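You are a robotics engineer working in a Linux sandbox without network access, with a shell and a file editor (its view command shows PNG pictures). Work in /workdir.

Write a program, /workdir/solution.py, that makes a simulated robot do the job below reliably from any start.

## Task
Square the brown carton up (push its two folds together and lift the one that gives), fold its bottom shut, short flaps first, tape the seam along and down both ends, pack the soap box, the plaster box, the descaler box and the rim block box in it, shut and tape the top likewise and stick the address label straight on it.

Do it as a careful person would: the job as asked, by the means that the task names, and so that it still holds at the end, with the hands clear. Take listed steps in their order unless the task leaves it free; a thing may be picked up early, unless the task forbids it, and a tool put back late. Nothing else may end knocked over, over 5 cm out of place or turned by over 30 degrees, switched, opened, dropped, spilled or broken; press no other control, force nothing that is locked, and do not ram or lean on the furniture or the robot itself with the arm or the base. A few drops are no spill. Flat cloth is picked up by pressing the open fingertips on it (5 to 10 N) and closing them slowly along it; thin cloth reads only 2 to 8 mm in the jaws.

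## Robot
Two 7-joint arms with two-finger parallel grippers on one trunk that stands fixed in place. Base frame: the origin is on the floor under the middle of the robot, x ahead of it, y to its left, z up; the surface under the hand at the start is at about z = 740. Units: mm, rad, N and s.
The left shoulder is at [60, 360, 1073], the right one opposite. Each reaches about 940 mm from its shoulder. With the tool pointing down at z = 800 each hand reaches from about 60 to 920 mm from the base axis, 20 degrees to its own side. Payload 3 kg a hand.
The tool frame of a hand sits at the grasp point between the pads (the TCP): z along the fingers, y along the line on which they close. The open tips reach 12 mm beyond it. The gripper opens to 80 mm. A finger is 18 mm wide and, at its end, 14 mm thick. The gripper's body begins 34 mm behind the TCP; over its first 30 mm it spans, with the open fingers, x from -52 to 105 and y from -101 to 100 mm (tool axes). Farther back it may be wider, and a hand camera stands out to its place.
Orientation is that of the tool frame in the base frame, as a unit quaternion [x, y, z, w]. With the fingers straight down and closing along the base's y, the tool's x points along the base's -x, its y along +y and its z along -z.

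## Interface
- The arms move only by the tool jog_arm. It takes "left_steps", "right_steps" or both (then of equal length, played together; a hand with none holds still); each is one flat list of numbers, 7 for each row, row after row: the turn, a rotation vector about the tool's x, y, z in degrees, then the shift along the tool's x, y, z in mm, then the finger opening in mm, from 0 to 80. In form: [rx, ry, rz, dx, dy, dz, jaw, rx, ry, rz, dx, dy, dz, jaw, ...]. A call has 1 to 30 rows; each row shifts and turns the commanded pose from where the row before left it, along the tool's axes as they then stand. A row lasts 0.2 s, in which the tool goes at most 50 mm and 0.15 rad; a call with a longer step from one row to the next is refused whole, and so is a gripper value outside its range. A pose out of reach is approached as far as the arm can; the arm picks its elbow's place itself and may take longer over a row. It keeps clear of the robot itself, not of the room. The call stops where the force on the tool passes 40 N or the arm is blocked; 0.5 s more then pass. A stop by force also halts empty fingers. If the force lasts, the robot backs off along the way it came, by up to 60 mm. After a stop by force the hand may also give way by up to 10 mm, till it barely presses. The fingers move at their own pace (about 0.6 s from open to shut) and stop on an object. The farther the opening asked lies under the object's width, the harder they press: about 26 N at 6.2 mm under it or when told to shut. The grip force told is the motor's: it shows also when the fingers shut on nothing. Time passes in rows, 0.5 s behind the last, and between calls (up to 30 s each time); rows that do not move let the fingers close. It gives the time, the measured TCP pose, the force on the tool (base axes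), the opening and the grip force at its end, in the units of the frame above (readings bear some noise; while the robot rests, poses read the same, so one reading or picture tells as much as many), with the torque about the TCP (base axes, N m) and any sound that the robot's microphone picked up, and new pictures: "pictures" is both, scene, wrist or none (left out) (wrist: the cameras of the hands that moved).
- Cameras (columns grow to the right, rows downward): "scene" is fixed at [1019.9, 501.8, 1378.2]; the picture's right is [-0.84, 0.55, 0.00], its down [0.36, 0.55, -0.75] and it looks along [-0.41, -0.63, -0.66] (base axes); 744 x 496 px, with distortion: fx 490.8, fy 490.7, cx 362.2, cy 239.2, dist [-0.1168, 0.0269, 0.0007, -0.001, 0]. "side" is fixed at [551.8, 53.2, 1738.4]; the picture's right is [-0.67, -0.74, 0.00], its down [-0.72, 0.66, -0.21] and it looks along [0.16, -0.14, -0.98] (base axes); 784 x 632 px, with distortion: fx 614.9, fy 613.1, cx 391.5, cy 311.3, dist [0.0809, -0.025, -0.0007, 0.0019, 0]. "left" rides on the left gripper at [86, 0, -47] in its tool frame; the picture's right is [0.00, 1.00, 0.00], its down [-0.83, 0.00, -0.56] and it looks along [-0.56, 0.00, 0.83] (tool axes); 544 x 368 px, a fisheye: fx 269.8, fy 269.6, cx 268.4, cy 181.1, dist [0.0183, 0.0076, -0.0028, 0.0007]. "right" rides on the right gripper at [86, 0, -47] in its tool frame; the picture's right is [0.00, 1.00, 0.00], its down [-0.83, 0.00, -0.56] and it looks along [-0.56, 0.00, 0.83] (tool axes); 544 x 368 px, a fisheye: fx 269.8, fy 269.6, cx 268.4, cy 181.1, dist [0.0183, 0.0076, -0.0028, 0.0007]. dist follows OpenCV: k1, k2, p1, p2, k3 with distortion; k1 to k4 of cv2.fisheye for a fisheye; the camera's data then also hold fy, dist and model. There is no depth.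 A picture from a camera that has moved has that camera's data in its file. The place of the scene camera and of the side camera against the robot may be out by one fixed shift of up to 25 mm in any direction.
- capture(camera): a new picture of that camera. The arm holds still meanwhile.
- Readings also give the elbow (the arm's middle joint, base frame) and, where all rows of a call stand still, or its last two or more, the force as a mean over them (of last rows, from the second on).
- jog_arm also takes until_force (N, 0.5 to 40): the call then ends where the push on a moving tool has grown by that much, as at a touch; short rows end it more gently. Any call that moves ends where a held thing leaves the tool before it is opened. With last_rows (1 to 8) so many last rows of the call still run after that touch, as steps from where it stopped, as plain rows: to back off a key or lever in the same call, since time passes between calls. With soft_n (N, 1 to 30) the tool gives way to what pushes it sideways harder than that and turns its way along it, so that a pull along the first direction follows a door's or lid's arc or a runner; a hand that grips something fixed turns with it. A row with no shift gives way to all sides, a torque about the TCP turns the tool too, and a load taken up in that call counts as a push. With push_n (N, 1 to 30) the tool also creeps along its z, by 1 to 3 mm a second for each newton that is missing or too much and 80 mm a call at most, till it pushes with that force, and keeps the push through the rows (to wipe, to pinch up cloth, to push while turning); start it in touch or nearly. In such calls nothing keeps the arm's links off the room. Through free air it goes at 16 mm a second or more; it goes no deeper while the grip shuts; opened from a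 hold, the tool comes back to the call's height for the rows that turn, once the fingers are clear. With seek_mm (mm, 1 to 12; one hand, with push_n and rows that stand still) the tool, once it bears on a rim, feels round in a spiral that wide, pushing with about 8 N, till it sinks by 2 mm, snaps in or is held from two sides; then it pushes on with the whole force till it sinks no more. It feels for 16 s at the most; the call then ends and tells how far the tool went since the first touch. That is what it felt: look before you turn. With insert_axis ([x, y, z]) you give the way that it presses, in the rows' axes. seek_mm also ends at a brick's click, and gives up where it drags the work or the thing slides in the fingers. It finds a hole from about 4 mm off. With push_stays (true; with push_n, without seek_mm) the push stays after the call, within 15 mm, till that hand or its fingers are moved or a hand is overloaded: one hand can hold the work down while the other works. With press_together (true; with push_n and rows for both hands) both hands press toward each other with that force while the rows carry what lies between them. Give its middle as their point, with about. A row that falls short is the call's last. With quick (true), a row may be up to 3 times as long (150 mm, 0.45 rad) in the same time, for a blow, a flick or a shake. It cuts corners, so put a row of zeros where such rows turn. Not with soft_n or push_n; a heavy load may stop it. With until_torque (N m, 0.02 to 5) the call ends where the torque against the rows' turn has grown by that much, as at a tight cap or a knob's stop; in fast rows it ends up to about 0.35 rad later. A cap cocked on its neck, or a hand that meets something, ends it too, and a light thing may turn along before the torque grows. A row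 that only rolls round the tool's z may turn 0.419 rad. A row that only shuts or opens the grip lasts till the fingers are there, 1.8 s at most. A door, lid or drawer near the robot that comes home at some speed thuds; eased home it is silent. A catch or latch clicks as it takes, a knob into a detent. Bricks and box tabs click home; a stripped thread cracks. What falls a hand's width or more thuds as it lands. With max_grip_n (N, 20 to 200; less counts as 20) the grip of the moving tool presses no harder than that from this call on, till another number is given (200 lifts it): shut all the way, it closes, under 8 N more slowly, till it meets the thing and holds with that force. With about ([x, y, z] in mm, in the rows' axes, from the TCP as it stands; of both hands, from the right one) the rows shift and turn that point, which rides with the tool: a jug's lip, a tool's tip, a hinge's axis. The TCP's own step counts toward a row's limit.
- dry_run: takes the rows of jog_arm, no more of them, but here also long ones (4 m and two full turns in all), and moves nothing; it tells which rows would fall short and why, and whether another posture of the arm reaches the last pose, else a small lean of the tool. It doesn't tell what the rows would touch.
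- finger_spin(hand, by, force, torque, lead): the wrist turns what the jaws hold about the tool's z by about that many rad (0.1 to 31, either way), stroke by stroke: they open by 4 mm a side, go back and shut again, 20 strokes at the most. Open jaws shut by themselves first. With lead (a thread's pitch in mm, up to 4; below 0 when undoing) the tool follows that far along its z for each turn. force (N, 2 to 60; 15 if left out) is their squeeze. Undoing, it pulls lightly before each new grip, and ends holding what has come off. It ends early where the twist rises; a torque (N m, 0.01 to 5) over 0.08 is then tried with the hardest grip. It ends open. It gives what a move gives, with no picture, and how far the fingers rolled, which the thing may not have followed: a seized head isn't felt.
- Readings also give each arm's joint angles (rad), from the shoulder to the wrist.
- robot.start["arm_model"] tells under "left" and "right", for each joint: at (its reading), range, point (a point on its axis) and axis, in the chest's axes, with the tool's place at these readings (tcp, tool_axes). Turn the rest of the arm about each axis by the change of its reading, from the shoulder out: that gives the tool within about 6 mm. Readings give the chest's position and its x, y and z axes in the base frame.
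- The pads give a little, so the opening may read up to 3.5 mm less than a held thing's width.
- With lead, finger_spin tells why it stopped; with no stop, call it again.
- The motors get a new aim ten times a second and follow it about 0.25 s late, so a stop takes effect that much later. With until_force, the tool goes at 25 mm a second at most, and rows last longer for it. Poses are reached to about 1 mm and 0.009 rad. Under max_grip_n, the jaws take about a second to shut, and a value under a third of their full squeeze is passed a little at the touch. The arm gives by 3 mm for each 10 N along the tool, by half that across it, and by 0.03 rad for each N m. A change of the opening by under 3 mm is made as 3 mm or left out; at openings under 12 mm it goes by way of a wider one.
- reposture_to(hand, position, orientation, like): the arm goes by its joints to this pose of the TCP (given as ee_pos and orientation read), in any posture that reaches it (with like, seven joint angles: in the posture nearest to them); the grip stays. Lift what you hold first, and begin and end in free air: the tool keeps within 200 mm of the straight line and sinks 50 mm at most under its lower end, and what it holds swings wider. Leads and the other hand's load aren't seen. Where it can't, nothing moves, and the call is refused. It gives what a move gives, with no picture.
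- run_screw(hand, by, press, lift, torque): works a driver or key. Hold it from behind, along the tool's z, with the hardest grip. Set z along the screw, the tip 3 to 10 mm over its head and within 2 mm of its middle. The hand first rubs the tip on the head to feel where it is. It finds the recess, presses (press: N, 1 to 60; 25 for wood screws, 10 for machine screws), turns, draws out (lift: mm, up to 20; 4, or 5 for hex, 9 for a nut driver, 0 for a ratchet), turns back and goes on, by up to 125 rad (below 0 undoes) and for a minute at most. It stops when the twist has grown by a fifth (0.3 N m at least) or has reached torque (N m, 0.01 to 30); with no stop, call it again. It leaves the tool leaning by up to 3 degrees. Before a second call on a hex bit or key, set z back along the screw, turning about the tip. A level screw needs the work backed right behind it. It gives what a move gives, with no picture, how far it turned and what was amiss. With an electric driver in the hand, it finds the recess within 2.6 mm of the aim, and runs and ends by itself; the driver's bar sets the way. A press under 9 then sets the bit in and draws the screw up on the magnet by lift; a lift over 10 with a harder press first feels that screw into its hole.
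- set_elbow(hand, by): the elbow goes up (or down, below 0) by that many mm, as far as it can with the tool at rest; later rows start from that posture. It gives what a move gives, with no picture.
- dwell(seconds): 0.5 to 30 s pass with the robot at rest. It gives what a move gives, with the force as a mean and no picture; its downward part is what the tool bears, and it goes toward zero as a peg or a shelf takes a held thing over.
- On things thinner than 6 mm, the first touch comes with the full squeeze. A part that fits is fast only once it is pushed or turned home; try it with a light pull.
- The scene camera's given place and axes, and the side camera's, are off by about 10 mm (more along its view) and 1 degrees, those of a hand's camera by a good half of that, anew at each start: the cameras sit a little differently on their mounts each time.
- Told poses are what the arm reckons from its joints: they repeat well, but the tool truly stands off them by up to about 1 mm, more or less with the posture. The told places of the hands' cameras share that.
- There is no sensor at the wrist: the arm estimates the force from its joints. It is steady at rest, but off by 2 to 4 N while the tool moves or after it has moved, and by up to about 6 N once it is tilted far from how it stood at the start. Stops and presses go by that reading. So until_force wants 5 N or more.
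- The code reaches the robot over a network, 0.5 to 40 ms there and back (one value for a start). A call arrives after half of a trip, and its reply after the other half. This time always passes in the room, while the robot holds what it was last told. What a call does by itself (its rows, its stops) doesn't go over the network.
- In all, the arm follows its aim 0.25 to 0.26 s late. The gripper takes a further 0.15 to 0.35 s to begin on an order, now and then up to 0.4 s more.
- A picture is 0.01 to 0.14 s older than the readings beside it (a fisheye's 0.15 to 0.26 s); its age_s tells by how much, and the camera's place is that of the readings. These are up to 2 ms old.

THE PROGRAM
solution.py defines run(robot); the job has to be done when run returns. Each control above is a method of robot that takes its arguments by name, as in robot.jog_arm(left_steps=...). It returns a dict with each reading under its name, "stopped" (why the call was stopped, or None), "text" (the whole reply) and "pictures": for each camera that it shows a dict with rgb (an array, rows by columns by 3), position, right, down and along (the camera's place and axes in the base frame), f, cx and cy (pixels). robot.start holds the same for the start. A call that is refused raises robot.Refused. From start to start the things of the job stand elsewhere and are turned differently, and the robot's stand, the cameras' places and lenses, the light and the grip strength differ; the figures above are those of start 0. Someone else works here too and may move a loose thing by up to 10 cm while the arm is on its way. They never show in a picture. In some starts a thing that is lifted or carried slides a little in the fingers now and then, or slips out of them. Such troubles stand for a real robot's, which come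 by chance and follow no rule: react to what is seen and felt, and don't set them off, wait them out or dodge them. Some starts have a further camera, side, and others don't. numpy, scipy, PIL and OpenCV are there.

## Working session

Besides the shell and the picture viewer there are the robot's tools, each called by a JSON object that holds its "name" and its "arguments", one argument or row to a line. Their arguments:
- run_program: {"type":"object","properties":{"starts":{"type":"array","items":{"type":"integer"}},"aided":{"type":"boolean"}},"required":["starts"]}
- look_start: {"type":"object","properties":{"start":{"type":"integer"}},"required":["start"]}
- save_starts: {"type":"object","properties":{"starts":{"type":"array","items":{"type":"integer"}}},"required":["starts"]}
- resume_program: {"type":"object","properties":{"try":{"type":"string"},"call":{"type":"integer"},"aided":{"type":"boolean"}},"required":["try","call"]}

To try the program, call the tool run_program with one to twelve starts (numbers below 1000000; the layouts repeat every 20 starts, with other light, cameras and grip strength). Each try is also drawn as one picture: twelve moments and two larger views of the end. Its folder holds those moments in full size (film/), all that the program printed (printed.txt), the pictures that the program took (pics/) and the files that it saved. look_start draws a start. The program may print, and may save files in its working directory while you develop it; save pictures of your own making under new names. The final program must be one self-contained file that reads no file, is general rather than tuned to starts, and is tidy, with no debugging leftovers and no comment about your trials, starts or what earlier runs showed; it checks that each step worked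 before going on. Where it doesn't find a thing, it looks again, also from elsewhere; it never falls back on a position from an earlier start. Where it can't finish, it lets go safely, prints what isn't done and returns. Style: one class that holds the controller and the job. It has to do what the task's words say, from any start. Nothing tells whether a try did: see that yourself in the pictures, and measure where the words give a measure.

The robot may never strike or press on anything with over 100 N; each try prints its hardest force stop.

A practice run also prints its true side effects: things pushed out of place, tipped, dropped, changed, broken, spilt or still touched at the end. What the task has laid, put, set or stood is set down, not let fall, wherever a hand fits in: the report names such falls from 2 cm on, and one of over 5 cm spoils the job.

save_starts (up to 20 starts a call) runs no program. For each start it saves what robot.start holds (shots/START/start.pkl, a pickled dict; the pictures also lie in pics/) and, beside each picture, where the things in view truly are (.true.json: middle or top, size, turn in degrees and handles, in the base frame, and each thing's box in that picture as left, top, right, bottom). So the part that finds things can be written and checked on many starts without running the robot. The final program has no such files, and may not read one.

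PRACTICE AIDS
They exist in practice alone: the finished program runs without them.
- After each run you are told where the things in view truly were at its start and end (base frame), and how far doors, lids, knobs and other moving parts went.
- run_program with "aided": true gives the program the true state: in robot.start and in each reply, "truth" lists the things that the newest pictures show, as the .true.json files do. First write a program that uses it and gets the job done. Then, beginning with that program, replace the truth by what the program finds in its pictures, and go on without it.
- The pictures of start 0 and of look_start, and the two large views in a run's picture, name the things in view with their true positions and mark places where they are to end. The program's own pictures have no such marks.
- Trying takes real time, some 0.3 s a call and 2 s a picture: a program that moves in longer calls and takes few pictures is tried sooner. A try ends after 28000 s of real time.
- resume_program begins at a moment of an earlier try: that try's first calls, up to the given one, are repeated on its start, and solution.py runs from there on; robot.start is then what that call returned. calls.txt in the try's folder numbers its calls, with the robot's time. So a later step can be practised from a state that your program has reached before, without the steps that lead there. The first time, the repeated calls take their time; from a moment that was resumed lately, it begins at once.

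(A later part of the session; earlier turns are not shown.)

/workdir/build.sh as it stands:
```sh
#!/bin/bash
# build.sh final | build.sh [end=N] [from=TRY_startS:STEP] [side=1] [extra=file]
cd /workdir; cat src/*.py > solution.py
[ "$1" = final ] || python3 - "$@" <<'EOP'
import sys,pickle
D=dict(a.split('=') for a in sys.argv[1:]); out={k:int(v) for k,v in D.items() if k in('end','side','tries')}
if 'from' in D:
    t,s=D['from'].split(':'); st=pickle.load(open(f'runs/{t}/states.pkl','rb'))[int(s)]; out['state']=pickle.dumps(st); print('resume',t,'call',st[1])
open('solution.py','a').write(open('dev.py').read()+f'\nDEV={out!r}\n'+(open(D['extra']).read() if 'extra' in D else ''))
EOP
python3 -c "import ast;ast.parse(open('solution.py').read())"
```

```bash
cd /workdir && cat src/g_pack.py; cat sm.sh st.sh
```

```text
    # ------------------------------------------------------------ packing

    def find_level(self, views, colour, stances):
        """A thing that lies level in one of these ways (size, top): its x, y, heading and size, or None."""
        best, least = None, 0.45
        for size, top in stances:
            guess = spot(views, colour, size[:2], top, (520, 1030, -160, 460)) if least < 0.75 else None
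            if guess is not None:
                found, share = fit(level_model(size, top - size[2] / 2), guess, (14, 14, 10), views, colour)
                if share > least:
                    best, least = np.r_[found, size], share + 0.05
        return best

    def look_round(self, name):
        """Find the label and the boxes that are not packed, looking further while the one named is missing."""
        things = {key: (colour, [(size, self.table + size[2]) for size in ((a, b, c), (a, c, b), (b, c, a))])
                  for key, (colour, (a, b, c)) in BOXES.items() if key not in self.packed}
        things['label'] = 'white', [(LABEL, self.table + FEEDER_HEIGHT)]
        for places in (((700, 110, 0, -6), (690, 210, -35, -6)), ((600, 100, 0, -25), (740, 20, 30, -10)),
                       ((620, 300, 0, -20), (760, 240, -20, 0))):
            views = []
            for x, y, yaw, pitch in places:
                self.move(looking(x, y, self.table + 260, yaw, pitch))
                views += self.look('left')
            found = {key: self.find_level(views, *thing) for key, thing in things.items()}
            if found['label'] is not None and abs(wrap(found['label'][2], 180)) < 60:
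                self.label = np.r_[found['label'][:2], wrap(found['label'][2], 180)]
            if found[name] is not None and self.label is not None:
                return {key: box for key, box in found.items() if key in BOXES and box is not None}
        raise RuntimeError('the %s is not to be seen' % name)

    def box_parts(self, box):
        return level_model(box[3:], self.table + box[5] / 2)(box)

    def obstacles(self, boxes):
        axes = rot(Z, self.label[2])
        parts = [(FEEDER, vec(*self.label[:2], self.table + FEEDER_HEIGHT / 2) + 14 * axes[:, 0], axes)]
        parts += standing_model(self.rim, self.lower_flaps)(self.carton)
        return parts + [part for box in boxes for part in self.box_parts(box)]

    def over_box(self, box, up, jaw=None):
        """The left hand's pose for taking a box by its long sides, the camera to the left."""
        left = rot(Z, 90 + wrap(box[2] - 90, 180)) @ X
        axes = rot(np.cross(left, Z), -4) @ frame(-Z, left)
        return vec(*box[:2], self.table + box[5] - 5 + up), axes, box[4] + 20 if jaw is None else jaw

    def room_at(self, box, others):
        """How much the hand has to spare, in room and in reach, when it takes a box that lies here."""
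        return min(REACH - norm(box[:2] - SHOULDER['left']), gap(hand_parts(*self.over_box(box, 0)), others))

    def stroke_box(self, point, shifts, others):
        """Take a point of a box's top through these shifts, leaning so as to keep clear of the other things."""
        def room(pose):
            return min(12, *(gap(hand_parts(*moved(pose, shift)), others) for shift in [0, *shifts]))

        self.stroke('left', max((pressing(point, axes) for axes in LEANING), key=room), shifts)

    def drag_box(self, box, others):
        """Press the shut fingers on a box and slide it to the nearest spot where it can be taken."""
        def free(shift, spare):
            places = [box + part * np.r_[shift, 0, 0, 0] for part in np.linspace(0, 1, 6)]
            if places[-1][0] < 630 or self.room_at(places[-1], others) < spare:
                return False
            gaps = [gap(self.box_parts(place), others) for place in places]
            return min(gaps) >= min(8, gaps[0])

        shifts = [reach * rot(Z, turn) @ X for reach in range(20, 200, 15) for turn in range(0, 360, 20)]
        shift = next((shift for spare in (14, 5) for shift in shifts if free(shift, spare)), None)
        if shift is None:
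            raise RuntimeError('there is no room to take a box')
        self.stroke_box(vec(*box[:2], self.table + box[5]) - 6 * unit(shift), [shift], others)

    def topple_box(self, box, others):
        """Tip a box that has fallen on a side or an end flat again, to where it has more room."""
        def room(way):
            fallen = np.r_[box[:2] + way[:2] * (box[4] + box[5] + 20) / 2, box[2:4], box[5] + 20, box[4]]
            return min(15, fallen[0] - 600, gap(self.box_parts(fallen), others))

        way = max((rot(Z, 180 + wrap(box[2] + 90, 180) + turn) @ X for turn in (0, 180)), key=room)
        self.stroke_box(vec(*box[:2], self.table + box[5]) + (box[4] / 2 - 7) * way, tipping(way, box[5]), others)

    def take_box(self, name):
        colour, size = BOXES[name]
        for _ in range(5):
            boxes = self.look_round(name)
            box = boxes.pop(name)
            others = self.obstacles(boxes.values())
            self.note('room', name, self.room_at(box, others))
            if box[5] > size[2]:
                self.topple_box(box, others)
            elif self.room_at(box, others) < 2:
                self.drag_box(box, others)
            else:
                break
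        else:
            raise RuntimeError('the %s does not come to lie clear' % name)
        self.move([self.over_box(box, 220), self.over_box(box, 65)])
        self.trim('left')
        close, share = fit(level_model(size, self.table + size[2] / 2), box[:3], (8, 8, 5), self.look('left'), colour)
        if share < 0.45 or norm(close - box[:3]) > 8:
            raise RuntimeError('the %s is no longer there' % name)
        box[:3] = close
        self.move(self.over_box(box, 30), step=15)
        if not self.move(self.over_box(box, 0), step=5, until_force=10):
            raise RuntimeError('the fingers meet something beside the %s' % name)
        self.taken_from = self.over_box(box, 0)
        if not self.shut('left', size[1], 20):
            raise RuntimeError('the %s is not between the fingers' % name)
        self.move([self.over_box(box, 20, 0), self.over_box(box, 215, 0)], step=25)

    def inside(self, x, z, jaw, tilt=0, lean=4):
        """The left hand's pose in the open carton, with its body and its camera clear of the walls."""
        centre, along, left = self.place()
        return (vec(*centre[:2], self.table + z) + x * along - 27 * left,
                rot(left, tilt) @ rot(along, -lean) @ frame(-Z, left), jaw)

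    def see_inside(self, name, floor, xs):
        """How far along the carton a box lies on a floor of this height, near one of these places; else None."""
        colour, size = BOXES[name]
        self.move(self.inside(0, 235, 80), self.watching(), step=30)
        views = self.look(*HANDS)
        self.locate(views, 15)
        centre, along, left = self.place()
        model = level_model(size, self.table + floor + size[2] / 2)
        fits = [fit(model, (*(centre + x * along - 27 * left)[:2], self.carton[2] + 90), (12, 12, 10), views[:1], colour)
                for x in xs]
        found, share = max(fits, key=lambda entry: entry[1])
        self.note('packed', name, (vec(*found[:2], 0) - centre) @ np.column_stack([along, left]), share)
        return (vec(*found[:2], 0) - centre) @ along if share > 0.35 else None

    def watching(self):
        return looking(560, -400, self.table + 300, 45)

    def put_in(self, name, x, floor):
        """Set a box down in the carton, this far along it; one that has slipped in there is taken up again."""
        def lower(along, jaw):
            self.move(self.inside(along, z + 22, jaw, tilt), step=15)
            self.move(self.inside(along, z, jaw, tilt), step=3, until_force=10)
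            if self.pose('left')[0][2] > self.table + z + 9:
                raise RuntimeError('the hand does not go down to the place of the %s' % name)

        _, width, height = BOXES[name][1]
        tilt = 4 if x == 0 and floor + height < 47 else 0
        z = max(floor + height - 5, 42 - 130 * sin(tilt))
        fallen = self.see_inside(name, floor, (x - 20, x, x + 20)) if self.carried == name else None
        if fallen is None:
            self.move(right=self.watching())
            self.take_box(name)
            self.carried = name
        else:
            self.move(self.inside(0, 150, 76), step=15)
            lower(np.clip(fallen, -18, 18), 76)
            if not self.shut('left', width, 20):
                raise RuntimeError('the %s is not between the fingers' % name)
            self.move([moved(self.aim['left'], 22 * Z), self.inside(0, 150, 0)], step=15)
        self.move(self.inside(0, 245, 0), step=25)
        self.locate(self.look('right'), 8)
        self.move([self.inside(0, 245, 0), self.inside(0, 150, 0)], step=15)
        lower(x, 0)
        self.wait('left', 4, width + 14)
        self.packed[name] = floor
        self.move([moved(self.aim['left'], 22 * Z), self.inside(0, 150, None), self.inside(0, 235, None)], step=20)

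    def pack_at_end(self, name):
        """Put a box in, then reach down behind it and spread the fingers, which slides it to the far end."""
        if name not in self.packed:
            self.put_in(name, 18, 2 * BOARD)
        for _ in range(3):
            x = self.see_inside(name, 2 * BOARD, (15, 40, 65, 90))
            if x is None:
                break
            if x > 72:
                return
            self.move([self.inside(0, 150, 0), self.inside(-23, 64, 0, 10, 6)], step=15, max_grip_n=200)
            if self.move(self.inside(-23, 43, 0, 10, 6), step=4, until_force=8):
                self.move([self.inside(-20, 43, 40, 10, 6), self.inside(-12, 45, 80, 5)]
                          + [self.inside(10, 45, 80)] * 2 + [self.inside(0, 50, 50)], step=4)
            self.move([self.inside(0, 150, None), self.inside(0, 235, None)], step=20)
        raise RuntimeError('the %s does not lie at the end of the carton' % name)

    def pack_on_pile(self, name):
        """Put a box on the pile in the middle, where the short flaps pass on both sides of it."""
        if name not in self.packed:
            self.put_in(name, 0, BOARD + sum(BOXES[below][1][2] for below in list(self.packed)[1:]))
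        if self.see_inside(name, self.packed[name], (0,)) is None:
            raise RuntimeError('the %s does not lie on the pile' % name)

    def slide_out(self):
        """Push the packed carton out by its near end, being too heavy to be slid that way by its sides."""
        def pushing(x, z):
            return touching(vec(*centre[:2], self.table + z) + (x - LENGTH / 2 - BOARD) * along - 10 * left,
                            frame(along - 0.6 * Z, -Z), 80, -9)

        centre, along, left = self.place()
        way = (WORK_PLACE - centre)[:2] @ along[:2]
        self.rest('right')
        if way > 8:
            self.move([self.inside(0, 270, 80), (vec(470, 60, self.table + 270), DOWN), pushing(-60, 200),
                       pushing(-25, 50)])
            self.move(pushing(way, 50), step=5)
            self.move([pushing(way - 30, 50), pushing(way - 70, 230)], step=20)
            self.carton[:2] += way * along[:2]
        self.rest('left')
        self.review()
        self.straighten()
#!/bin/bash
# sm.sh TRY : one-screen summary (troubles, stops, last step)
for d in /workdir/runs/$1*; do echo "## $(basename $d): $(grep -E '^== [0-9]' $d/log.txt | tail -1) $(grep -c '^FAILED' $d/log.txt | sed 's/^0$/OK/;s/^1$/FAILED/')"; awk '/^== [0-9]/{s=$2} /TROUBLE|Error|STOP:|out of reach|thud|crack/{ if ($0 !~ /feel_top.*changed by as much/) print "  s" s, $0}' $d/log.txt | sed -E 's/ q-?[0-9.]+,[-0-9.,]+//g; s/ TR .*//; s/\(the readings are from after.*\|([lr] )/|\1/; s/stopped in //; s/the force on the tool //; s/ +NOTE//' | cut -c1-${W:-170} | head -${N:-8}; done
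#!/bin/bash
# st.sh TRY_startS FROMSTEP TOSTEP [regex]: compact log of steps
awk "/^== $2 /{p=1} /^== $(($3+1)) /{p=0} p" /workdir/runs/$1/log.txt | grep -E "${4:-.}" | grep -vE "${X:-zzzz}" | sed -E 's/ q-?[0-9.]+,[-0-9.,]+//g; s/ [fklr]W(8[789]|9[0123])\b//g; s/ [fklr]T-?[0-3]\b//g; s/\.0\b//g; s/ fw=[-0-9,]+\/([-0-9]+)\/(8[89]|9[012])\b/ h\1/; s/ from [-0-9,]+//; s/ brown//; s/stopped in //; s/the force on the tool //; s/; the commanded pose[^|]*//; s/ TR\b//; s/^\[([0-9]+)\] [0-9]+s/\1/; s/:[0-9]{3,4} / /' | cut -c1-${W:-170}
```

```bash
cd /workdir && ./build.sh
```

```text
(no output)
```

{"name": "run_program", "arguments": {
  "starts": [100,101,102,103,104,106,107,108],
  "aided": true
}}

```text
start 100: the program ran to its end; ended at 1041 s after 477 calls; force stops 1, the hardest at 40 N; side effects: none; picture: runs/091_start100/film.png
truly, at the start (base frame, mm): brown carton middle [680.0, -180.0, 742.0], turned -81.0 degrees; soap box middle [728.0, 57.0, 755.0], turned -89.0 degrees; brown carton inside top [636.0, -187.0, 828.0], turned -81.0 degrees; plaster box middle [777.0, 214.0, 753.0], turned -114.0 degrees; descaler box middle [619.0, 26.0, 757.0], turned -101.0 degrees; rim block box middle [644.0, 204.0, 756.0], turned -86.0 degrees; address label middle [892.0, 103.0, 815.0], turned -102.0 degrees; brown carton front bottom flap middle [588.0, -195.0, 742.0], turned to 0.0 degrees (shut 90.0, open 0.0); brown carton left bottom flap middle [586.0, -160.0, 749.0], turned to 0.0 degrees (shut 90.0, open 0.0); brown carton back bottom flap middle [614.0, -363.0, 752.0], turned to 0.0 degrees (shut 90.0, open 0.0); brown carton right bottom flap middle [624.0, -397.0, 745.0], turned to -0.0 degrees (shut 90.0, open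 0.0); brown carton left wall middle [675.0, -146.0, 749.0], turned to 2.0 degrees (shut 90.0, open 0.0); brown carton back wall middle [707.0, -348.0, 752.0], turned to 178.0 degrees (shut 90.0, open 0.0); brown carton right wall middle [713.0, -383.0, 745.0], turned to 2.0 degrees (shut 90.0, open 0.0); brown carton left top flap middle [763.0, -131.0, 749.0], turned to 0.0 degrees (shut 90.0, open 0.0); brown carton front top flap middle [773.0, -166.0, 742.0], turned to 0.0 degrees (shut 90.0, open 0.0)
truly, at the end (base frame, mm): brown carton middle [706.0, -100.0, 792.0], turned -21.0 degrees; soap box middle [666.0, -206.0, 818.0], turned -111.0 degrees; brown carton inside top [675.0, -181.0, 748.0], turned -21.0 degrees; plaster box middle [667.0, -205.0, 790.0], turned -111.0 degrees; descaler box middle [664.0, -207.0, 760.0], turned -111.0 degrees; rim block box middle [746.0, -238.0, 763.0], turned -112.0 degrees; address label middle [691.0, -139.0, 846.0], turned -111.0 degrees; brown carton back top flap middle [661.0, -223.0, 843.0], turned to 90.2 degrees (shut 90.0, open 0.0); brown carton back wall middle [646.0, -263.0, 792.0], turned to 90.8 degrees (shut 90.0, open 0.0); brown carton left top flap middle [602.0, -153.0, 839.0], turned to 90.0 degrees (shut 90.0, open 0.0); brown carton front top flap middle [690.0, -140.0, 843.0], turned to 90.2 degrees (shut 90.0, open 0.0); brown carton right top flap middle [749.0, -210.0, 839.0], turned to 90.0 degrees (shut 90.0, open 0.0); brown carton left wall middle [562.0, -138.0, 792.0], turned to 89.2 degrees (shut 90.0, open 0.0); brown carton back bottom flap middle [661.0, -223.0, 742.0], turned to 90.0 degrees (shut 90.0, open 0.0); brown carton right wall middle [789.0, -225.0, 792.0], turned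 to 89.2 degrees (shut 90.0, open 0.0); brown carton left bottom flap middle [602.0, -153.0, 745.0], turned to 89.7 degrees (shut 90.0, open 0.0)
truly, parts that move: brown carton front bottom flap turns from 90 (shut) to 0 (open) degrees: 0 at the start, -0.4 to 90.3 on the way, 90 at the end; brown carton left bottom flap turns from 90 (shut) to 0 (open) degrees: 0 at the start, 0 to 127.1 on the way, 89.7 at the end; brown carton back bottom flap turns from 90 (shut) to 0 (open) degrees: 0 at the start, -0.8 to 90.3 on the way, 90 at the end; brown carton right bottom flap turns from 90 (shut) to 0 (open) degrees: -0 at the start, -0 to 137.5 on the way, 89.8 at the end; brown carton left wall turns from 90 (shut) to 0 (open) degrees: 2 at the start, 2 to 126.4 on the way, 89.2 at the end; brown carton back wall turns from 90 (shut) to 0 (open) degrees: 178 at the start, 53.6 to 178 on the way, 90.8 at the end; brown carton right wall turns from 90 (shut) to 0 (open) degrees: 2 at the start, 2 to 126.4 on the way, 89.2 at the end; brown carton left top flap turns from 90 (shut) to 0 (open) degrees: 0 at the start, 0 to 136.5 on the way, 90 at the end
Trouble: stopped in row 3 (right hand): the force on the tool passed its limit at 40 N (the readings are from after the stop); the commanded pose is now the measured one

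start 101: the program ran to its end; ended at 583 s after 271 calls; force stops 0; side effects: none; picture: runs/091_start101/film.png
truly, at the start (base frame, mm): brown carton middle [718.0, -209.0, 742.0], turned -72.0 degrees; soap box middle [816.0, 4.0, 755.0], turned -110.0 degrees; brown carton inside top [675.0, -223.0, 828.0], turned -72.0 degrees; plaster box middle [777.0, 166.0, 753.0], turned -106.0 degrees; descaler box middle [682.0, 33.0, 757.0], turned -87.0 degrees; rim block box middle [655.0, 186.0, 756.0], turned -81.0 degrees; address label middle [916.0, 106.0, 815.0], turned -103.0 degrees; brown carton left bottom flap middle [621.0, -203.0, 749.0], turned to 0.0 degrees (shut 90.0, open 0.0); brown carton front bottom flap middle [628.0, -238.0, 742.0], turned to 0.0 degrees (shut 90.0, open 0.0); label feeder middle [942.0, 100.0, 777.0], turned -103.0 degrees; brown carton left wall middle [707.0, -176.0, 749.0], turned to 2.0 degrees (shut 90.0, open 0.0); brown carton back bottom flap middle [679.0, -400.0, 752.0], turned to 0.0 degrees (shut 90.0, open 0.0); brown carton right bottom flap middle [693.0, -432.0, 745.0], turned to -0.0 degrees (shut 90.0, open 0.0); brown carton left top flap middle [793.0, -149.0, 749.0], turned to 0.0 degrees (shut 90.0, open 0.0); brown carton back wall middle [769.0, -371.0, 752.0], turned to 178.0 degrees (shut 90.0, open 0.0); brown carton front top flap middle [807.0, -181.0, 742.0], turned to 0.0 degrees (shut 90.0, open 0.0)
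truly, at the end (base frame, mm): brown carton middle [737.0, -111.0, 876.0], turned 160.0 degrees; soap box middle [816.0, 4.0, 755.0], turned -110.0 degrees; brown carton inside top [707.0, -193.0, 921.0], turned 160.0 degrees; plaster box middle [777.0, 166.0, 753.0], turned -106.0 degrees; descaler box middle [682.0, 33.0, 757.0], turned -87.0 degrees; rim block box middle [655.0, 186.0, 756.0], turned -81.0 degrees; address label middle [916.0, 106.0, 815.0], turned -103.0 degrees; brown carton back bottom flap middle [686.0, -232.0, 927.0], turned to 90.2 degrees (shut 90.0, open 0.0); brown carton back wall middle [671.0, -272.0, 876.0], turned to 92.3 degrees (shut 90.0, open 0.0); brown carton right bottom flap middle [629.0, -166.0, 923.0], turned to 89.9 degrees (shut 90.0, open 0.0); brown carton front bottom flap middle [722.0, -152.0, 927.0], turned to 90.2 degrees (shut 90.0, open 0.0); brown carton left bottom flap middle [778.0, -217.0, 923.0], turned to 89.9 degrees (shut 90.0, open 0.0); brown carton right wall middle [589.0, -150.0, 876.0], turned to 87.7 degrees (shut 90.0, open 0.0); brown carton back top flap middle [671.0, -272.0, 783.0], turned to 0.9 degrees (shut 90.0, open 0.0); brown carton left wall middle [818.0, -234.0, 876.0], turned to 87.7 degrees (shut 90.0, open 0.0); brown carton right top flap middle [590.0, -150.0, 787.0], turned to 1.3 degrees (shut 90.0, open 0.0)
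truly, parts that move: brown carton left bottom flap turns from 90 (shut) to 0 (open) degrees: 0 at the start, 0 to 124.3 on the way, 89.9 at the end; brown carton front bottom flap turns from 90 (shut) to 0 (open) degrees: 0 at the start, -0.3 to 90.3 on the way, 90.2 at the end; brown carton left wall turns from 90 (shut) to 0 (open) degrees: 2 at the start, 2 to 126.7 on the way, 87.7 at the end; brown carton back bottom flap turns from 90 (shut) to 0 (open) degrees: 0 at the start, -1.4 to 90.3 on the way, 90.2 at the end; brown carton right bottom flap turns from 90 (shut) to 0 (open) degrees: -0 at the start, -0.1 to 140.3 on the way, 89.9 at the end; brown carton left top flap turns from 90 (shut) to 0 (open) degrees: 0 at the start, 0 to 0 on the way, 0 at the end; brown carton back wall turns from 90 (shut) to 0 (open) degrees: 178 at the start, 53.3 to 178 on the way, 92.3 at the end; brown carton front top flap turns from 90 (shut) to 0 (open) degrees: 0 at the start, 0 to 2.3 on the way, 0.2 at the end
Trouble: the tape does not cover the seam and both ends
Trouble: the carton does not slide into place
Trouble: the carton does not slide into place
Trouble: the carton does not slide into place
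Trouble: the carton does not slide into place
Trouble: the carton does not slide into place

start 102: the program ran to its end; ended at 959 s after 443 calls; force stops 0; side effects: none; picture: runs/091_start102/film.png
truly, at the start (base frame, mm): brown carton middle [685.0, -168.0, 742.0], turned -74.0 degrees; soap box middle [763.0, 38.0, 755.0], turned -92.0 degrees; brown carton inside top [642.0, -181.0, 828.0], turned -74.0 degrees; plaster box middle [769.0, 169.0, 753.0], turned -94.0 degrees; descaler box middle [665.0, 27.0, 757.0], turned -92.0 degrees; rim block box middle [687.0, 199.0, 756.0], turned -78.0 degrees; address label middle [855.0, 139.0, 815.0], turned -94.0 degrees; brown carton back bottom flap middle [642.0, -358.0, 752.0], turned to 0.0 degrees (shut 90.0, open 0.0); brown carton front bottom flap middle [594.0, -194.0, 742.0], turned to 0.0 degrees (shut 90.0, open 0.0); brown carton back wall middle [732.0, -332.0, 752.0], turned to 178.0 degrees (shut 90.0, open 0.0); brown carton left bottom flap middle [588.0, -160.0, 749.0], turned to 0.0 degrees (shut 90.0, open 0.0); brown carton left wall middle [675.0, -135.0, 749.0], turned to 2.0 degrees (shut 90.0, open 0.0); brown carton right bottom flap middle [655.0, -390.0, 745.0], turned to -0.0 degrees (shut 90.0, open 0.0); brown carton back top flap middle [822.0, -306.0, 752.0], turned to 0.0 degrees (shut 90.0, open 0.0); brown carton front top flap middle [775.0, -142.0, 742.0], turned to 0.0 degrees (shut 90.0, open 0.0); brown carton left top flap middle [761.0, -110.0, 749.0], turned to 0.0 degrees (shut 90.0, open 0.0)
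truly, at the end (base frame, mm): brown carton middle [707.0, -99.0, 792.0], turned -19.0 degrees; soap box middle [672.0, -204.0, 818.0], turned -110.0 degrees; brown carton inside top [678.0, -181.0, 748.0], turned -19.0 degrees; plaster box middle [672.0, -206.0, 790.0], turned -110.0 degrees; descaler box middle [670.0, -208.0, 760.0], turned -109.0 degrees; rim block box middle [756.0, -237.0, 763.0], turned -111.0 degrees; address label middle [697.0, -139.0, 845.0], turned -109.0 degrees; brown carton back top flap middle [665.0, -223.0, 843.0], turned to 90.2 degrees (shut 90.0, open 0.0); brown carton back wall middle [651.0, -263.0, 792.0], turned to 90.7 degrees (shut 90.0, open 0.0); brown carton front top flap middle [692.0, -140.0, 843.0], turned to 90.2 degrees (shut 90.0, open 0.0); brown carton left top flap middle [605.0, -155.0, 839.0], turned to 89.9 degrees (shut 90.0, open 0.0); brown carton right top flap middle [753.0, -207.0, 839.0], turned to 89.9 degrees (shut 90.0, open 0.0); brown carton left wall middle [564.0, -141.0, 792.0], turned to 89.3 degrees (shut 90.0, open 0.0); brown carton back bottom flap middle [665.0, -223.0, 742.0], turned to 90.0 degrees (shut 90.0, open 0.0); brown carton right wall middle [794.0, -221.0, 792.0], turned to 89.3 degrees (shut 90.0, open 0.0); brown carton left bottom flap middle [605.0, -155.0, 745.0], turned to 89.7 degrees (shut 90.0, open 0.0)
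truly, parts that move: brown carton back bottom flap turns from 90 (shut) to 0 (open) degrees: 0 at the start, -1.1 to 90.3 on the way, 90 at the end; brown carton front bottom flap turns from 90 (shut) to 0 (open) degrees: 0 at the start, -0.7 to 90.3 on the way, 90 at the end; brown carton back wall turns from 90 (shut) to 0 (open) degrees: 178 at the start, 52.7 to 178 on the way, 90.7 at the end; brown carton left bottom flap turns from 90 (shut) to 0 (open) degrees: 0 at the start, 0 to 127.4 on the way, 89.7 at the end; brown carton left wall turns from 90 (shut) to 0 (open) degrees: 2 at the start, 2 to 127.3 on the way, 89.3 at the end; brown carton right bottom flap turns from 90 (shut) to 0 (open) degrees: -0 at the start, -0 to 136.5 on the way, 89.8 at the end; brown carton back top flap turns from 90 (shut) to 0 (open) degrees: 0 at the start, -1.4 to 90.3 on the way, 90.2 at the end; brown carton front top flap turns from 90 (shut) to 0 (open) degrees: 0 at the start, -2.8 to 90.3 on the way, 90.2 at the end

start 103: the program ran to its end; ended at 615 s after 284 calls; force stops 0; side effects: none; picture: runs/091_start103/film.png
truly, at the start (base frame, mm): brown carton middle [738.0, -201.0, 742.0], turned -91.0 degrees; soap box middle [785.0, 3.0, 755.0], turned -68.0 degrees; brown carton inside top [693.0, -201.0, 828.0], turned -91.0 degrees; plaster box middle [767.0, 138.0, 753.0], turned -103.0 degrees; descaler box middle [666.0, 27.0, 757.0], turned -90.0 degrees; rim block box middle [640.0, 200.0, 756.0], turned -115.0 degrees; address label middle [895.0, 99.0, 815.0], turned -88.0 degrees; brown carton back bottom flap middle [641.0, -370.0, 752.0], turned to 0.0 degrees (shut 90.0, open 0.0); brown carton right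 bottom flap middle [644.0, -405.0, 745.0], turned to -0.0 degrees (shut 90.0, open 0.0); brown carton back wall middle [734.0, -371.0, 752.0], turned to 178.0 degrees (shut 90.0, open 0.0); brown carton front bottom flap middle [644.0, -200.0, 742.0], turned to 0.0 degrees (shut 90.0, open 0.0); brown carton right wall middle [734.0, -407.0, 745.0], turned to 2.0 degrees (shut 90.0, open 0.0); brown carton left bottom flap middle [648.0, -165.0, 749.0], turned to 0.0 degrees (shut 90.0, open 0.0); brown carton left wall middle [738.0, -166.0, 749.0], turned to 2.0 degrees (shut 90.0, open 0.0); brown carton back top flap middle [828.0, -373.0, 752.0], turned to 0.0 degrees (shut 90.0, open 0.0); brown carton right top flap middle [824.0, -408.0, 745.0], turned to -0.0 degrees (shut 90.0, open 0.0)
truly, at the end (base frame, mm): brown carton middle [738.0, -111.0, 876.0], turned 160.0 degrees; soap box middle [785.0, 3.0, 755.0], turned -68.0 degrees; brown carton inside top [709.0, -193.0, 921.0], turned 160.0 degrees; plaster box middle [767.0, 138.0, 753.0], turned -103.0 degrees; descaler box middle [666.0, 27.0, 757.0], turned -90.0 degrees; rim block box middle [640.0, 200.0, 756.0], turned -115.0 degrees; address label middle [895.0, 99.0, 815.0], turned -88.0 degrees; brown carton back bottom flap middle [688.0, -232.0, 927.0], turned to 90.2 degrees (shut 90.0, open 0.0); brown carton back wall middle [673.0, -273.0, 876.0], turned to 92.3 degrees (shut 90.0, open 0.0); brown carton right bottom flap middle [631.0, -167.0, 923.0], turned to 89.9 degrees (shut 90.0, open 0.0); brown carton front bottom flap middle [723.0, -152.0, 927.0], turned to 90.2 degrees (shut 90.0, open 0.0); brown carton left bottom flap middle [780.0, -217.0, 923.0], turned to 89.9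 degrees (shut 90.0, open 0.0); brown carton right wall middle [591.0, -151.0, 876.0], turned to 87.7 degrees (shut 90.0, open 0.0); brown carton back top flap middle [673.0, -273.0, 783.0], turned to 0.1 degrees (shut 90.0, open 0.0); brown carton left wall middle [820.0, -233.0, 876.0], turned to 87.7 degrees (shut 90.0, open 0.0); brown carton right top flap middle [592.0, -151.0, 787.0], turned to 1.2 degrees (shut 90.0, open 0.0)
truly, parts that move: brown carton back bottom flap turns from 90 (shut) to 0 (open) degrees: 0 at the start, -1.1 to 90.3 on the way, 90.2 at the end; brown carton right bottom flap turns from 90 (shut) to 0 (open) degrees: -0 at the start, -0 to 141.8 on the way, 89.9 at the end; brown carton back wall turns from 90 (shut) to 0 (open) degrees: 178 at the start, 53.5 to 178 on the way, 92.3 at the end; brown carton front bottom flap turns from 90 (shut) to 0 (open) degrees: 0 at the start, 0 to 90.3 on the way, 90.2 at the end; brown carton right wall turns from 90 (shut) to 0 (open) degrees: 2 at the start, 2 to 126.5 on the way, 87.7 at the end; brown carton left bottom flap turns from 90 (shut) to 0 (open) degrees: 0 at the start, 0 to 121.7 on the way, 89.9 at the end; brown carton left wall turns from 90 (shut) to 0 (open) degrees: 2 at the start, 2 to 126.5 on the way, 87.7 at the end; brown carton back top flap turns from 90 (shut) to 0 (open) degrees: 0 at the start, -1.4 to 2 on the way, 0.1 at the end
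Trouble: the tape does not cover the seam and both ends
Trouble: the carton does not slide into place
Trouble: the carton does not slide into place
Trouble: the carton does not slide into place
Trouble: the carton does not slide into place
Trouble: the carton does not slide into place

start 104: the program ran to its end; ended at 1011 s after 464 calls; force stops 0; side effects: none; picture: runs/091_start104/film.png
truly, at the start (base frame, mm): brown carton middle [705.0, -167.0, 742.0], turned -78.0 degrees; soap box middle [725.0, 38.0, 755.0], turned -60.0 degrees; brown carton inside top [661.0, -176.0, 828.0], turned -78.0 degrees; plaster box middle [792.0, 183.0, 753.0], turned -109.0 degrees; descaler box middle [621.0, 26.0, 757.0], turned -116.0 degrees; rim block box middle [675.0, 163.0, 756.0], turned -75.0 degrees; address label middle [895.0, 44.0, 815.0], turned -108.0 degrees; brown carton front bottom flap middle [613.0, -186.0, 742.0], turned to 0.0 degrees (shut 90.0, open 0.0); brown carton back bottom flap middle [649.0, -353.0, 752.0], turned to 0.0 degrees (shut 90.0, open 0.0); brown carton left bottom flap middle [609.0, -151.0, 749.0], turned to 0.0 degrees (shut 90.0, open 0.0); brown carton right bottom flap middle [660.0, -386.0, 745.0], turned to -0.0 degrees (shut 90.0, open 0.0); brown carton back wall middle [741.0, -333.0, 752.0], turned to 178.0 degrees (shut 90.0, open 0.0); brown carton left wall middle [697.0, -132.0, 749.0], turned to 2.0 degrees (shut 90.0, open 0.0); brown carton right wall middle [748.0, -367.0, 745.0], turned to 2.0 degrees (shut 90.0, open 0.0); brown carton left top flap middle [785.0, -113.0, 749.0], turned to 0.0 degrees (shut 90.0, open 0.0); brown carton front top flap middle [796.0, -147.0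, 742.0], turned to 0.0 degrees (shut 90.0, open 0.0)
truly, at the end (base frame, mm): brown carton middle [703.0, -100.0, 792.0], turned -20.0 degrees; soap box middle [666.0, -206.0, 818.0], turned -110.0 degrees; brown carton inside top [673.0, -181.0, 748.0], turned -20.0 degrees; plaster box middle [665.0, -206.0, 790.0], turned -110.0 degrees; descaler box middle [665.0, -206.0, 760.0], turned -111.0 degrees; rim block box middle [743.0, -236.0, 763.0], turned -111.0 degrees; address label middle [689.0, -137.0, 845.0], turned -110.0 degrees; brown carton back top flap middle [663.0, -224.0, 843.0], turned to 90.2 degrees (shut 90.0, open 0.0); brown carton back wall middle [648.0, -265.0, 792.0], turned to 92.2 degrees (shut 90.0, open 0.0); brown carton left top flap middle [602.0, -153.0, 839.0], turned to 90.0 degrees (shut 90.0, open 0.0); brown carton front top flap middle [688.0, -140.0, 843.0], turned to 90.2 degrees (shut 90.0, open 0.0); brown carton right top flap middle [749.0, -211.0, 839.0], turned to 90.0 degrees (shut 90.0, open 0.0); brown carton left wall middle [561.0, -140.0, 792.0], turned to 87.8 degrees (shut 90.0, open 0.0); brown carton back bottom flap middle [663.0, -224.0, 742.0], turned to 90.0 degrees (shut 90.0, open 0.0); brown carton right wall middle [790.0, -224.0, 792.0], turned to 87.8 degrees (shut 90.0, open 0.0); red tape gun middle [785.0, -585.0, 769.0], turned 11.0 degrees
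truly, parts that move: brown carton front bottom flap turns from 90 (shut) to 0 (open) degrees: 0 at the start, -0.4 to 90.3 on the way, 90 at the end; brown carton back bottom flap turns from 90 (shut) to 0 (open) degrees: 0 at the start, -0.2 to 90.3 on the way, 90 at the end; brown carton left bottom flap turns from 90 (shut) to 0 (open) degrees: 0 at the start, 0 to 125.7 on the way, 89.7 at the end; brown carton right bottom flap turns from 90 (shut) to 0 (open) degrees: -0 at the start, -0 to 135.9 on the way, 89.8 at the end; brown carton back wall turns from 90 (shut) to 0 (open) degrees: 178 at the start, 53.1 to 178 on the way, 92.2 at the end; brown carton left wall turns from 90 (shut) to 0 (open) degrees: 2 at the start, 2 to 126.9 on the way, 87.8 at the end; brown carton right wall turns from 90 (shut) to 0 (open) degrees: 2 at the start, 2 to 126.9 on the way, 87.8 at the end; brown carton left top flap turns from 90 (shut) to 0 (open) degrees: 0 at the start, 0 to 137.4 on the way, 90 at the end
Trouble: stopped in row 10 (right hand): the held thing left the tool; the commanded pose is now the measured one

start 106: the program ran to its end; ended at 981 s after 455 calls; force stops 0; side effects: none; picture: runs/091_start106/film.png
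truly, at the start (base frame, mm): brown carton middle [759.0, -212.0, 742.0], turned -95.0 degrees; soap box middle [704.0, 48.0, 755.0], turned -94.0 degrees; brown carton inside top [715.0, -208.0, 828.0], turned -95.0 degrees; plaster box middle [789.0, 116.0, 753.0], turned -88.0 degrees; descaler box middle [613.0, 24.0, 757.0], turned -91.0 degrees; rim block box middle [670.0, 204.0, 756.0], turned -65.0 degrees; address label middle [897.0, 140.0, 815.0], turned -66.0 degrees; brown carton back bottom flap middle [650.0, -372.0, 752.0], turned to 0.0 degrees (shut 90.0, open 0.0); brown carton right bottom flap middle [650.0, -408.0, 745.0], turned to -0.0 degrees (shut 90.0, open 0.0); brown carton front bottom flap middle [666.0, -203.0, 742.0], turned to 0.0 degrees (shut 90.0, open 0.0); brown carton back wall middle [743.0, -381.0, 752.0], turned to 178.0 degrees (shut 90.0, open 0.0); brown carton left bottom flap middle [673.0, -169.0, 749.0], turned to 0.0 degrees (shut 90.0, open 0.0); brown carton left wall middle [762.0, -177.0, 749.0], turned to 2.0 degrees (shut 90.0, open 0.0); brown carton back top flap middle [836.0, -390.0, 752.0], turned to 0.0 degrees (shut 90.0, open 0.0); brown carton front top flap middle [852.0, -221.0, 742.0], turned to 0.0 degrees (shut 90.0, open 0.0); brown carton left top flap middle [852.0, -186.0, 749.0], turned to 0.0 degrees (shut 90.0, open 0.0)
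truly, at the end (base frame, mm): brown carton middle [720.0, -98.0, 792.0], turned -17.0 degrees; soap box middle [689.0, -207.0, 818.0], turned -107.0 degrees; brown carton inside top [694.0, -181.0, 748.0], turned -17.0 degrees; plaster box middle [689.0, -209.0, 790.0], turned -107.0 degrees; descaler box middle [687.0, -209.0, 760.0], turned -107.0 degrees; rim block box middle [767.0, -233.0, 763.0], turned -107.0 degrees; address label middle [713.0, -140.0, 845.0], turned -107.0 degrees; brown carton back top flap middle [687.0, -225.0, 843.0], turned to 90.2 degrees (shut 90.0, open 0.0); brown carton back wall middle [674.0, -266.0, 792.0], turned to 92.2 degrees (shut 90.0, open 0.0); brown carton left top flap middle [622.0, -158.0, 839.0], turned to 89.9 degrees (shut 90.0, open 0.0); brown carton front top flap middle [707.0, -140.0, 843.0], turned to 90.2 degrees (shut 90.0, open 0.0); brown carton right top flap middle [772.0, -207.0, 839.0], turned to 89.9 degrees (shut 90.0, open 0.0); brown carton left wall middle [581.0, -146.0, 792.0], turned to 87.8 degrees (shut 90.0, open 0.0); brown carton back bottom flap middle [687.0, -225.0, 742.0], turned to 90.0 degrees (shut 90.0, open 0.0); brown carton right wall middle [813.0, -218.0, 792.0], turned to 87.8 degrees (shut 90.0, open 0.0); brown carton left bottom flap middle [622.0, -158.0, 745.0], turned to 89.7 degrees (shut 90.0, open 0.0)
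truly, parts that move: brown carton back bottom flap turns from 90 (shut) to 0 (open) degrees: 0 at the start, -0.5 to 90.3 on the way, 90 at the end; brown carton right bottom flap turns from 90 (shut) to 0 (open) degrees: -0 at the start, -0 to 139.8 on the way, 89.8 at the end; brown carton front bottom flap turns from 90 (shut) to 0 (open) degrees: 0 at the start, 0 to 90.3 on the way, 90 at the end; brown carton back wall turns from 90 (shut) to 0 (open) degrees: 178 at the start, 53.7 to 178 on the way, 92.2 at the end; brown carton left bottom flap turns from 90 (shut) to 0 (open) degrees: 0 at the start, 0 to 134.1 on the way, 89.7 at the end; brown carton left wall turns from 90 (shut) to 0 (open) degrees: 2 at the start, 2 to 126.3 on the way, 87.8 at the end; brown carton back top flap turns from 90 (shut) to 0 (open) degrees: 0 at the start, -1.4 to 90.3 on the way, 90.2 at the end; brown carton front top flap turns from 90 (shut) to 0 (open) degrees: 0 at the start, -2.3 to 90.3 on the way, 90.2 at the end

start 107: the program ran to its end; ended at 578 s after 274 calls; force stops 0; side effects: none; picture: runs/091_start107/film.png
truly, at the start (base frame, mm): brown carton middle [737.0, -208.0, 742.0], turned -106.0 degrees; soap box middle [791.0, 51.0, 755.0], turned -98.0 degrees; brown carton inside top [694.0, -196.0, 828.0], turned -106.0 degrees; plaster box middle [790.0, 188.0, 753.0], turned -75.0 degrees; descaler box middle [669.0, 31.0, 757.0], turned -85.0 degrees; rim block box middle [675.0, 164.0, 756.0], turned -102.0 degrees; address label middle [912.0, 109.0, 815.0], turned -54.0 degrees; brown carton back bottom flap middle [599.0, -345.0, 752.0], turned to 0.0 degrees (shut 90.0, open 0.0); brown carton front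 bottom flap middle [647.0, -182.0, 742.0], turned to 0.0 degrees (shut 90.0, open 0.0); brown carton back wall middle [690.0, -372.0, 752.0], turned to 178.0 degrees (shut 90.0, open 0.0); brown carton right wall middle [680.0, -405.0, 745.0], turned to 2.0 degrees (shut 90.0, open 0.0); brown carton left bottom flap middle [661.0, -150.0, 749.0], turned to 0.0 degrees (shut 90.0, open 0.0); brown carton left wall middle [747.0, -175.0, 749.0], turned to 2.0 degrees (shut 90.0, open 0.0); brown carton back top flap middle [780.0, -398.0, 752.0], turned to 0.0 degrees (shut 90.0, open 0.0); brown carton front top flap middle [827.0, -235.0, 742.0], turned to 0.0 degrees (shut 90.0, open 0.0); brown carton left top flap middle [833.0, -200.0, 749.0], turned to 0.0 degrees (shut 90.0, open 0.0)
truly, at the end (base frame, mm): brown carton middle [737.0, -111.0, 876.0], turned 160.0 degrees; soap box middle [791.0, 51.0, 755.0], turned -98.0 degrees; brown carton inside top [707.0, -193.0, 921.0], turned 160.0 degrees; plaster box middle [790.0, 188.0, 753.0], turned -75.0 degrees; descaler box middle [669.0, 31.0, 757.0], turned -85.0 degrees; rim block box middle [675.0, 164.0, 756.0], turned -102.0 degrees; address label middle [912.0, 109.0, 815.0], turned -54.0 degrees; brown carton back wall middle [671.0, -272.0, 876.0], turned to 92.2 degrees (shut 90.0, open 0.0); brown carton back bottom flap middle [686.0, -232.0, 927.0], turned to 90.2 degrees (shut 90.0, open 0.0); brown carton right bottom flap middle [630.0, -166.0, 923.0], turned to 89.9 degrees (shut 90.0, open 0.0); brown carton front bottom flap middle [722.0, -152.0, 927.0], turned to 90.2 degrees (shut 90.0, open 0.0); brown carton right wall middle [590.0, -150.0, 876.0], turned to 87.8 degrees (shut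 90.0, open 0.0); brown carton left bottom flap middle [778.0, -217.0, 923.0], turned to 89.9 degrees (shut 90.0, open 0.0); brown carton back top flap middle [671.0, -271.0, 783.0], turned to 0.8 degrees (shut 90.0, open 0.0); brown carton left wall middle [818.0, -234.0, 876.0], turned to 87.8 degrees (shut 90.0, open 0.0); brown carton right top flap middle [591.0, -150.0, 787.0], turned to 1.3 degrees (shut 90.0, open 0.0)
truly, parts that move: brown carton back bottom flap turns from 90 (shut) to 0 (open) degrees: 0 at the start, -0.1 to 90.3 on the way, 90.2 at the end; brown carton front bottom flap turns from 90 (shut) to 0 (open) degrees: 0 at the start, -0.1 to 90.3 on the way, 90.2 at the end; brown carton back wall turns from 90 (shut) to 0 (open) degrees: 178 at the start, 53.4 to 178 on the way, 92.2 at the end; brown carton right wall turns from 90 (shut) to 0 (open) degrees: 2 at the start, 2 to 126.6 on the way, 87.8 at the end; brown carton left bottom flap turns from 90 (shut) to 0 (open) degrees: 0 at the start, 0 to 129.3 on the way, 89.9 at the end; brown carton left wall turns from 90 (shut) to 0 (open) degrees: 2 at the start, 2 to 126.6 on the way, 87.8 at the end; brown carton back top flap turns from 90 (shut) to 0 (open) degrees: 0 at the start, -1.3 to 4 on the way, 0.8 at the end; brown carton front top flap turns from 90 (shut) to 0 (open) degrees: 0 at the start, -0.2 to 1.3 on the way, 0.6 at the end
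Trouble: the tape does not cover the seam and both ends
Trouble: the carton does not slide into place
Trouble: the carton does not slide into place
Trouble: the carton does not slide into place
Trouble: the carton does not slide into place
Trouble: the carton does not slide into place

start 108: the program ran to its end; ended at 1044 s after 483 calls; force stops 0; side effects: none; picture: runs/091_start108/film.png
truly, at the start (base frame, mm): brown carton middle [760.0, -165.0, 742.0], turned -90.0 degrees; soap box middle [770.0, 40.0, 755.0], turned -87.0 degrees; brown carton inside top [715.0, -165.0, 828.0], turned -90.0 degrees; plaster box middle [770.0, 165.0, 753.0], turned -94.0 degrees; descaler box middle [675.0, 40.0, 757.0], turned -92.0 degrees; rim block box middle [675.0, 165.0, 756.0], turned -85.0 degrees; address label middle [895.0, 70.0, 815.0], turned -90.0 degrees; brown carton back bottom flap middle [666.0, -335.0, 752.0], turned to 0.0 degrees (shut 90.0, open 0.0); brown carton right bottom flap middle [670.0, -370.0, 745.0], turned to -0.0 degrees (shut 90.0, open 0.0); brown carton back wall middle [760.0, -335.0, 752.0], turned to 178.0 degrees (shut 90.0, open 0.0); brown carton front bottom flap middle [666.0, -165.0, 742.0], turned to 0.0 degrees (shut 90.0, open 0.0); brown carton left bottom flap middle [670.0, -130.0, 749.0], turned to 0.0 degrees (shut 90.0, open 0.0); label feeder middle [921.0, 70.0, 777.0], turned -90.0 degrees; brown carton left wall middle [760.0, -130.0, 749.0], turned to 2.0 degrees (shut 90.0, open 0.0); brown carton back top flap middle [854.0, -335.0, 752.0], turned to 0.0 degrees (shut 90.0, open 0.0); red tape gun middle [784.0, -586.0, 769.0], turned 10.0 degrees
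truly, at the end (base frame, mm): brown carton middle [700.0, -99.0, 792.0], turned -20.0 degrees; soap box middle [665.0, -206.0, 818.0], turned -110.0 degrees; brown carton inside top [670.0, -180.0, 748.0], turned -20.0 degrees; plaster box middle [665.0, -207.0, 790.0], turned -110.0 degrees; descaler box middle [664.0, -207.0, 760.0], turned -110.0 degrees; rim block box middle [742.0, -235.0, 763.0], turned -111.0 degrees; address label middle [687.0, -140.0, 845.0], turned -110.0 degrees; brown carton back top flap middle [661.0, -223.0, 843.0], turned to 90.2 degrees (shut 90.0, open 0.0); brown carton back wall middle [646.0, -264.0, 792.0], turned to 92.1 degrees (shut 90.0, open 0.0); brown carton front top flap middle [685.0, -139.0, 843.0], turned to 90.2 degrees (shut 90.0, open 0.0); brown carton left top flap middle [599.0, -153.0, 839.0], turned to 90.0 degrees (shut 90.0, open 0.0); brown carton right top flap middle [746.0, -210.0, 839.0], turned to 90.0 degrees (shut 90.0, open 0.0); brown carton left wall middle [558.0, -140.0, 792.0], turned to 87.9 degrees (shut 90.0, open 0.0); brown carton back bottom flap middle [661.0, -223.0, 742.0], turned to 90.0 degrees (shut 90.0, open 0.0); brown carton right wall middle [787.0, -223.0, 792.0], turned to 87.9 degrees (shut 90.0, open 0.0); brown carton left bottom flap middle [599.0, -153.0, 745.0], turned to 89.7 degrees (shut 90.0, open 0.0)
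truly, parts that move: brown carton back bottom flap turns from 90 (shut) to 0 (open) degrees: 0 at the start, 0 to 90.3 on the way, 90 at the end; brown carton right bottom flap turns from 90 (shut) to 0 (open) degrees: -0 at the start, -0 to 135.2 on the way, 89.8 at the end; brown carton back wall turns from 90 (shut) to 0 (open) degrees: 178 at the start, 53.6 to 178 on the way, 92.1 at the end; brown carton front bottom flap turns from 90 (shut) to 0 (open) degrees: 0 at the start, -0.2 to 90.3 on the way, 90 at the end; brown carton left bottom flap turns from 90 (shut) to 0 (open) degrees: 0 at the start, 0 to 129.9 on the way, 89.7 at the end; brown carton left wall turns from 90 (shut) to 0 (open) degrees: 2 at the start, 2 to 126.4 on the way, 87.9 at the end; brown carton back top flap turns from 90 (shut) to 0 (open) degrees: 0 at the start, -1.6 to 90.3 on the way, 90.2 at the end; brown carton left top flap turns from 90 (shut) to 0 (open) degrees: 0 at the start, 0 to 132.2 on the way, 90 at the end
Trouble: stopped in row 4 (left hand): the held thing left the tool; the commanded pose is now the measured one
```

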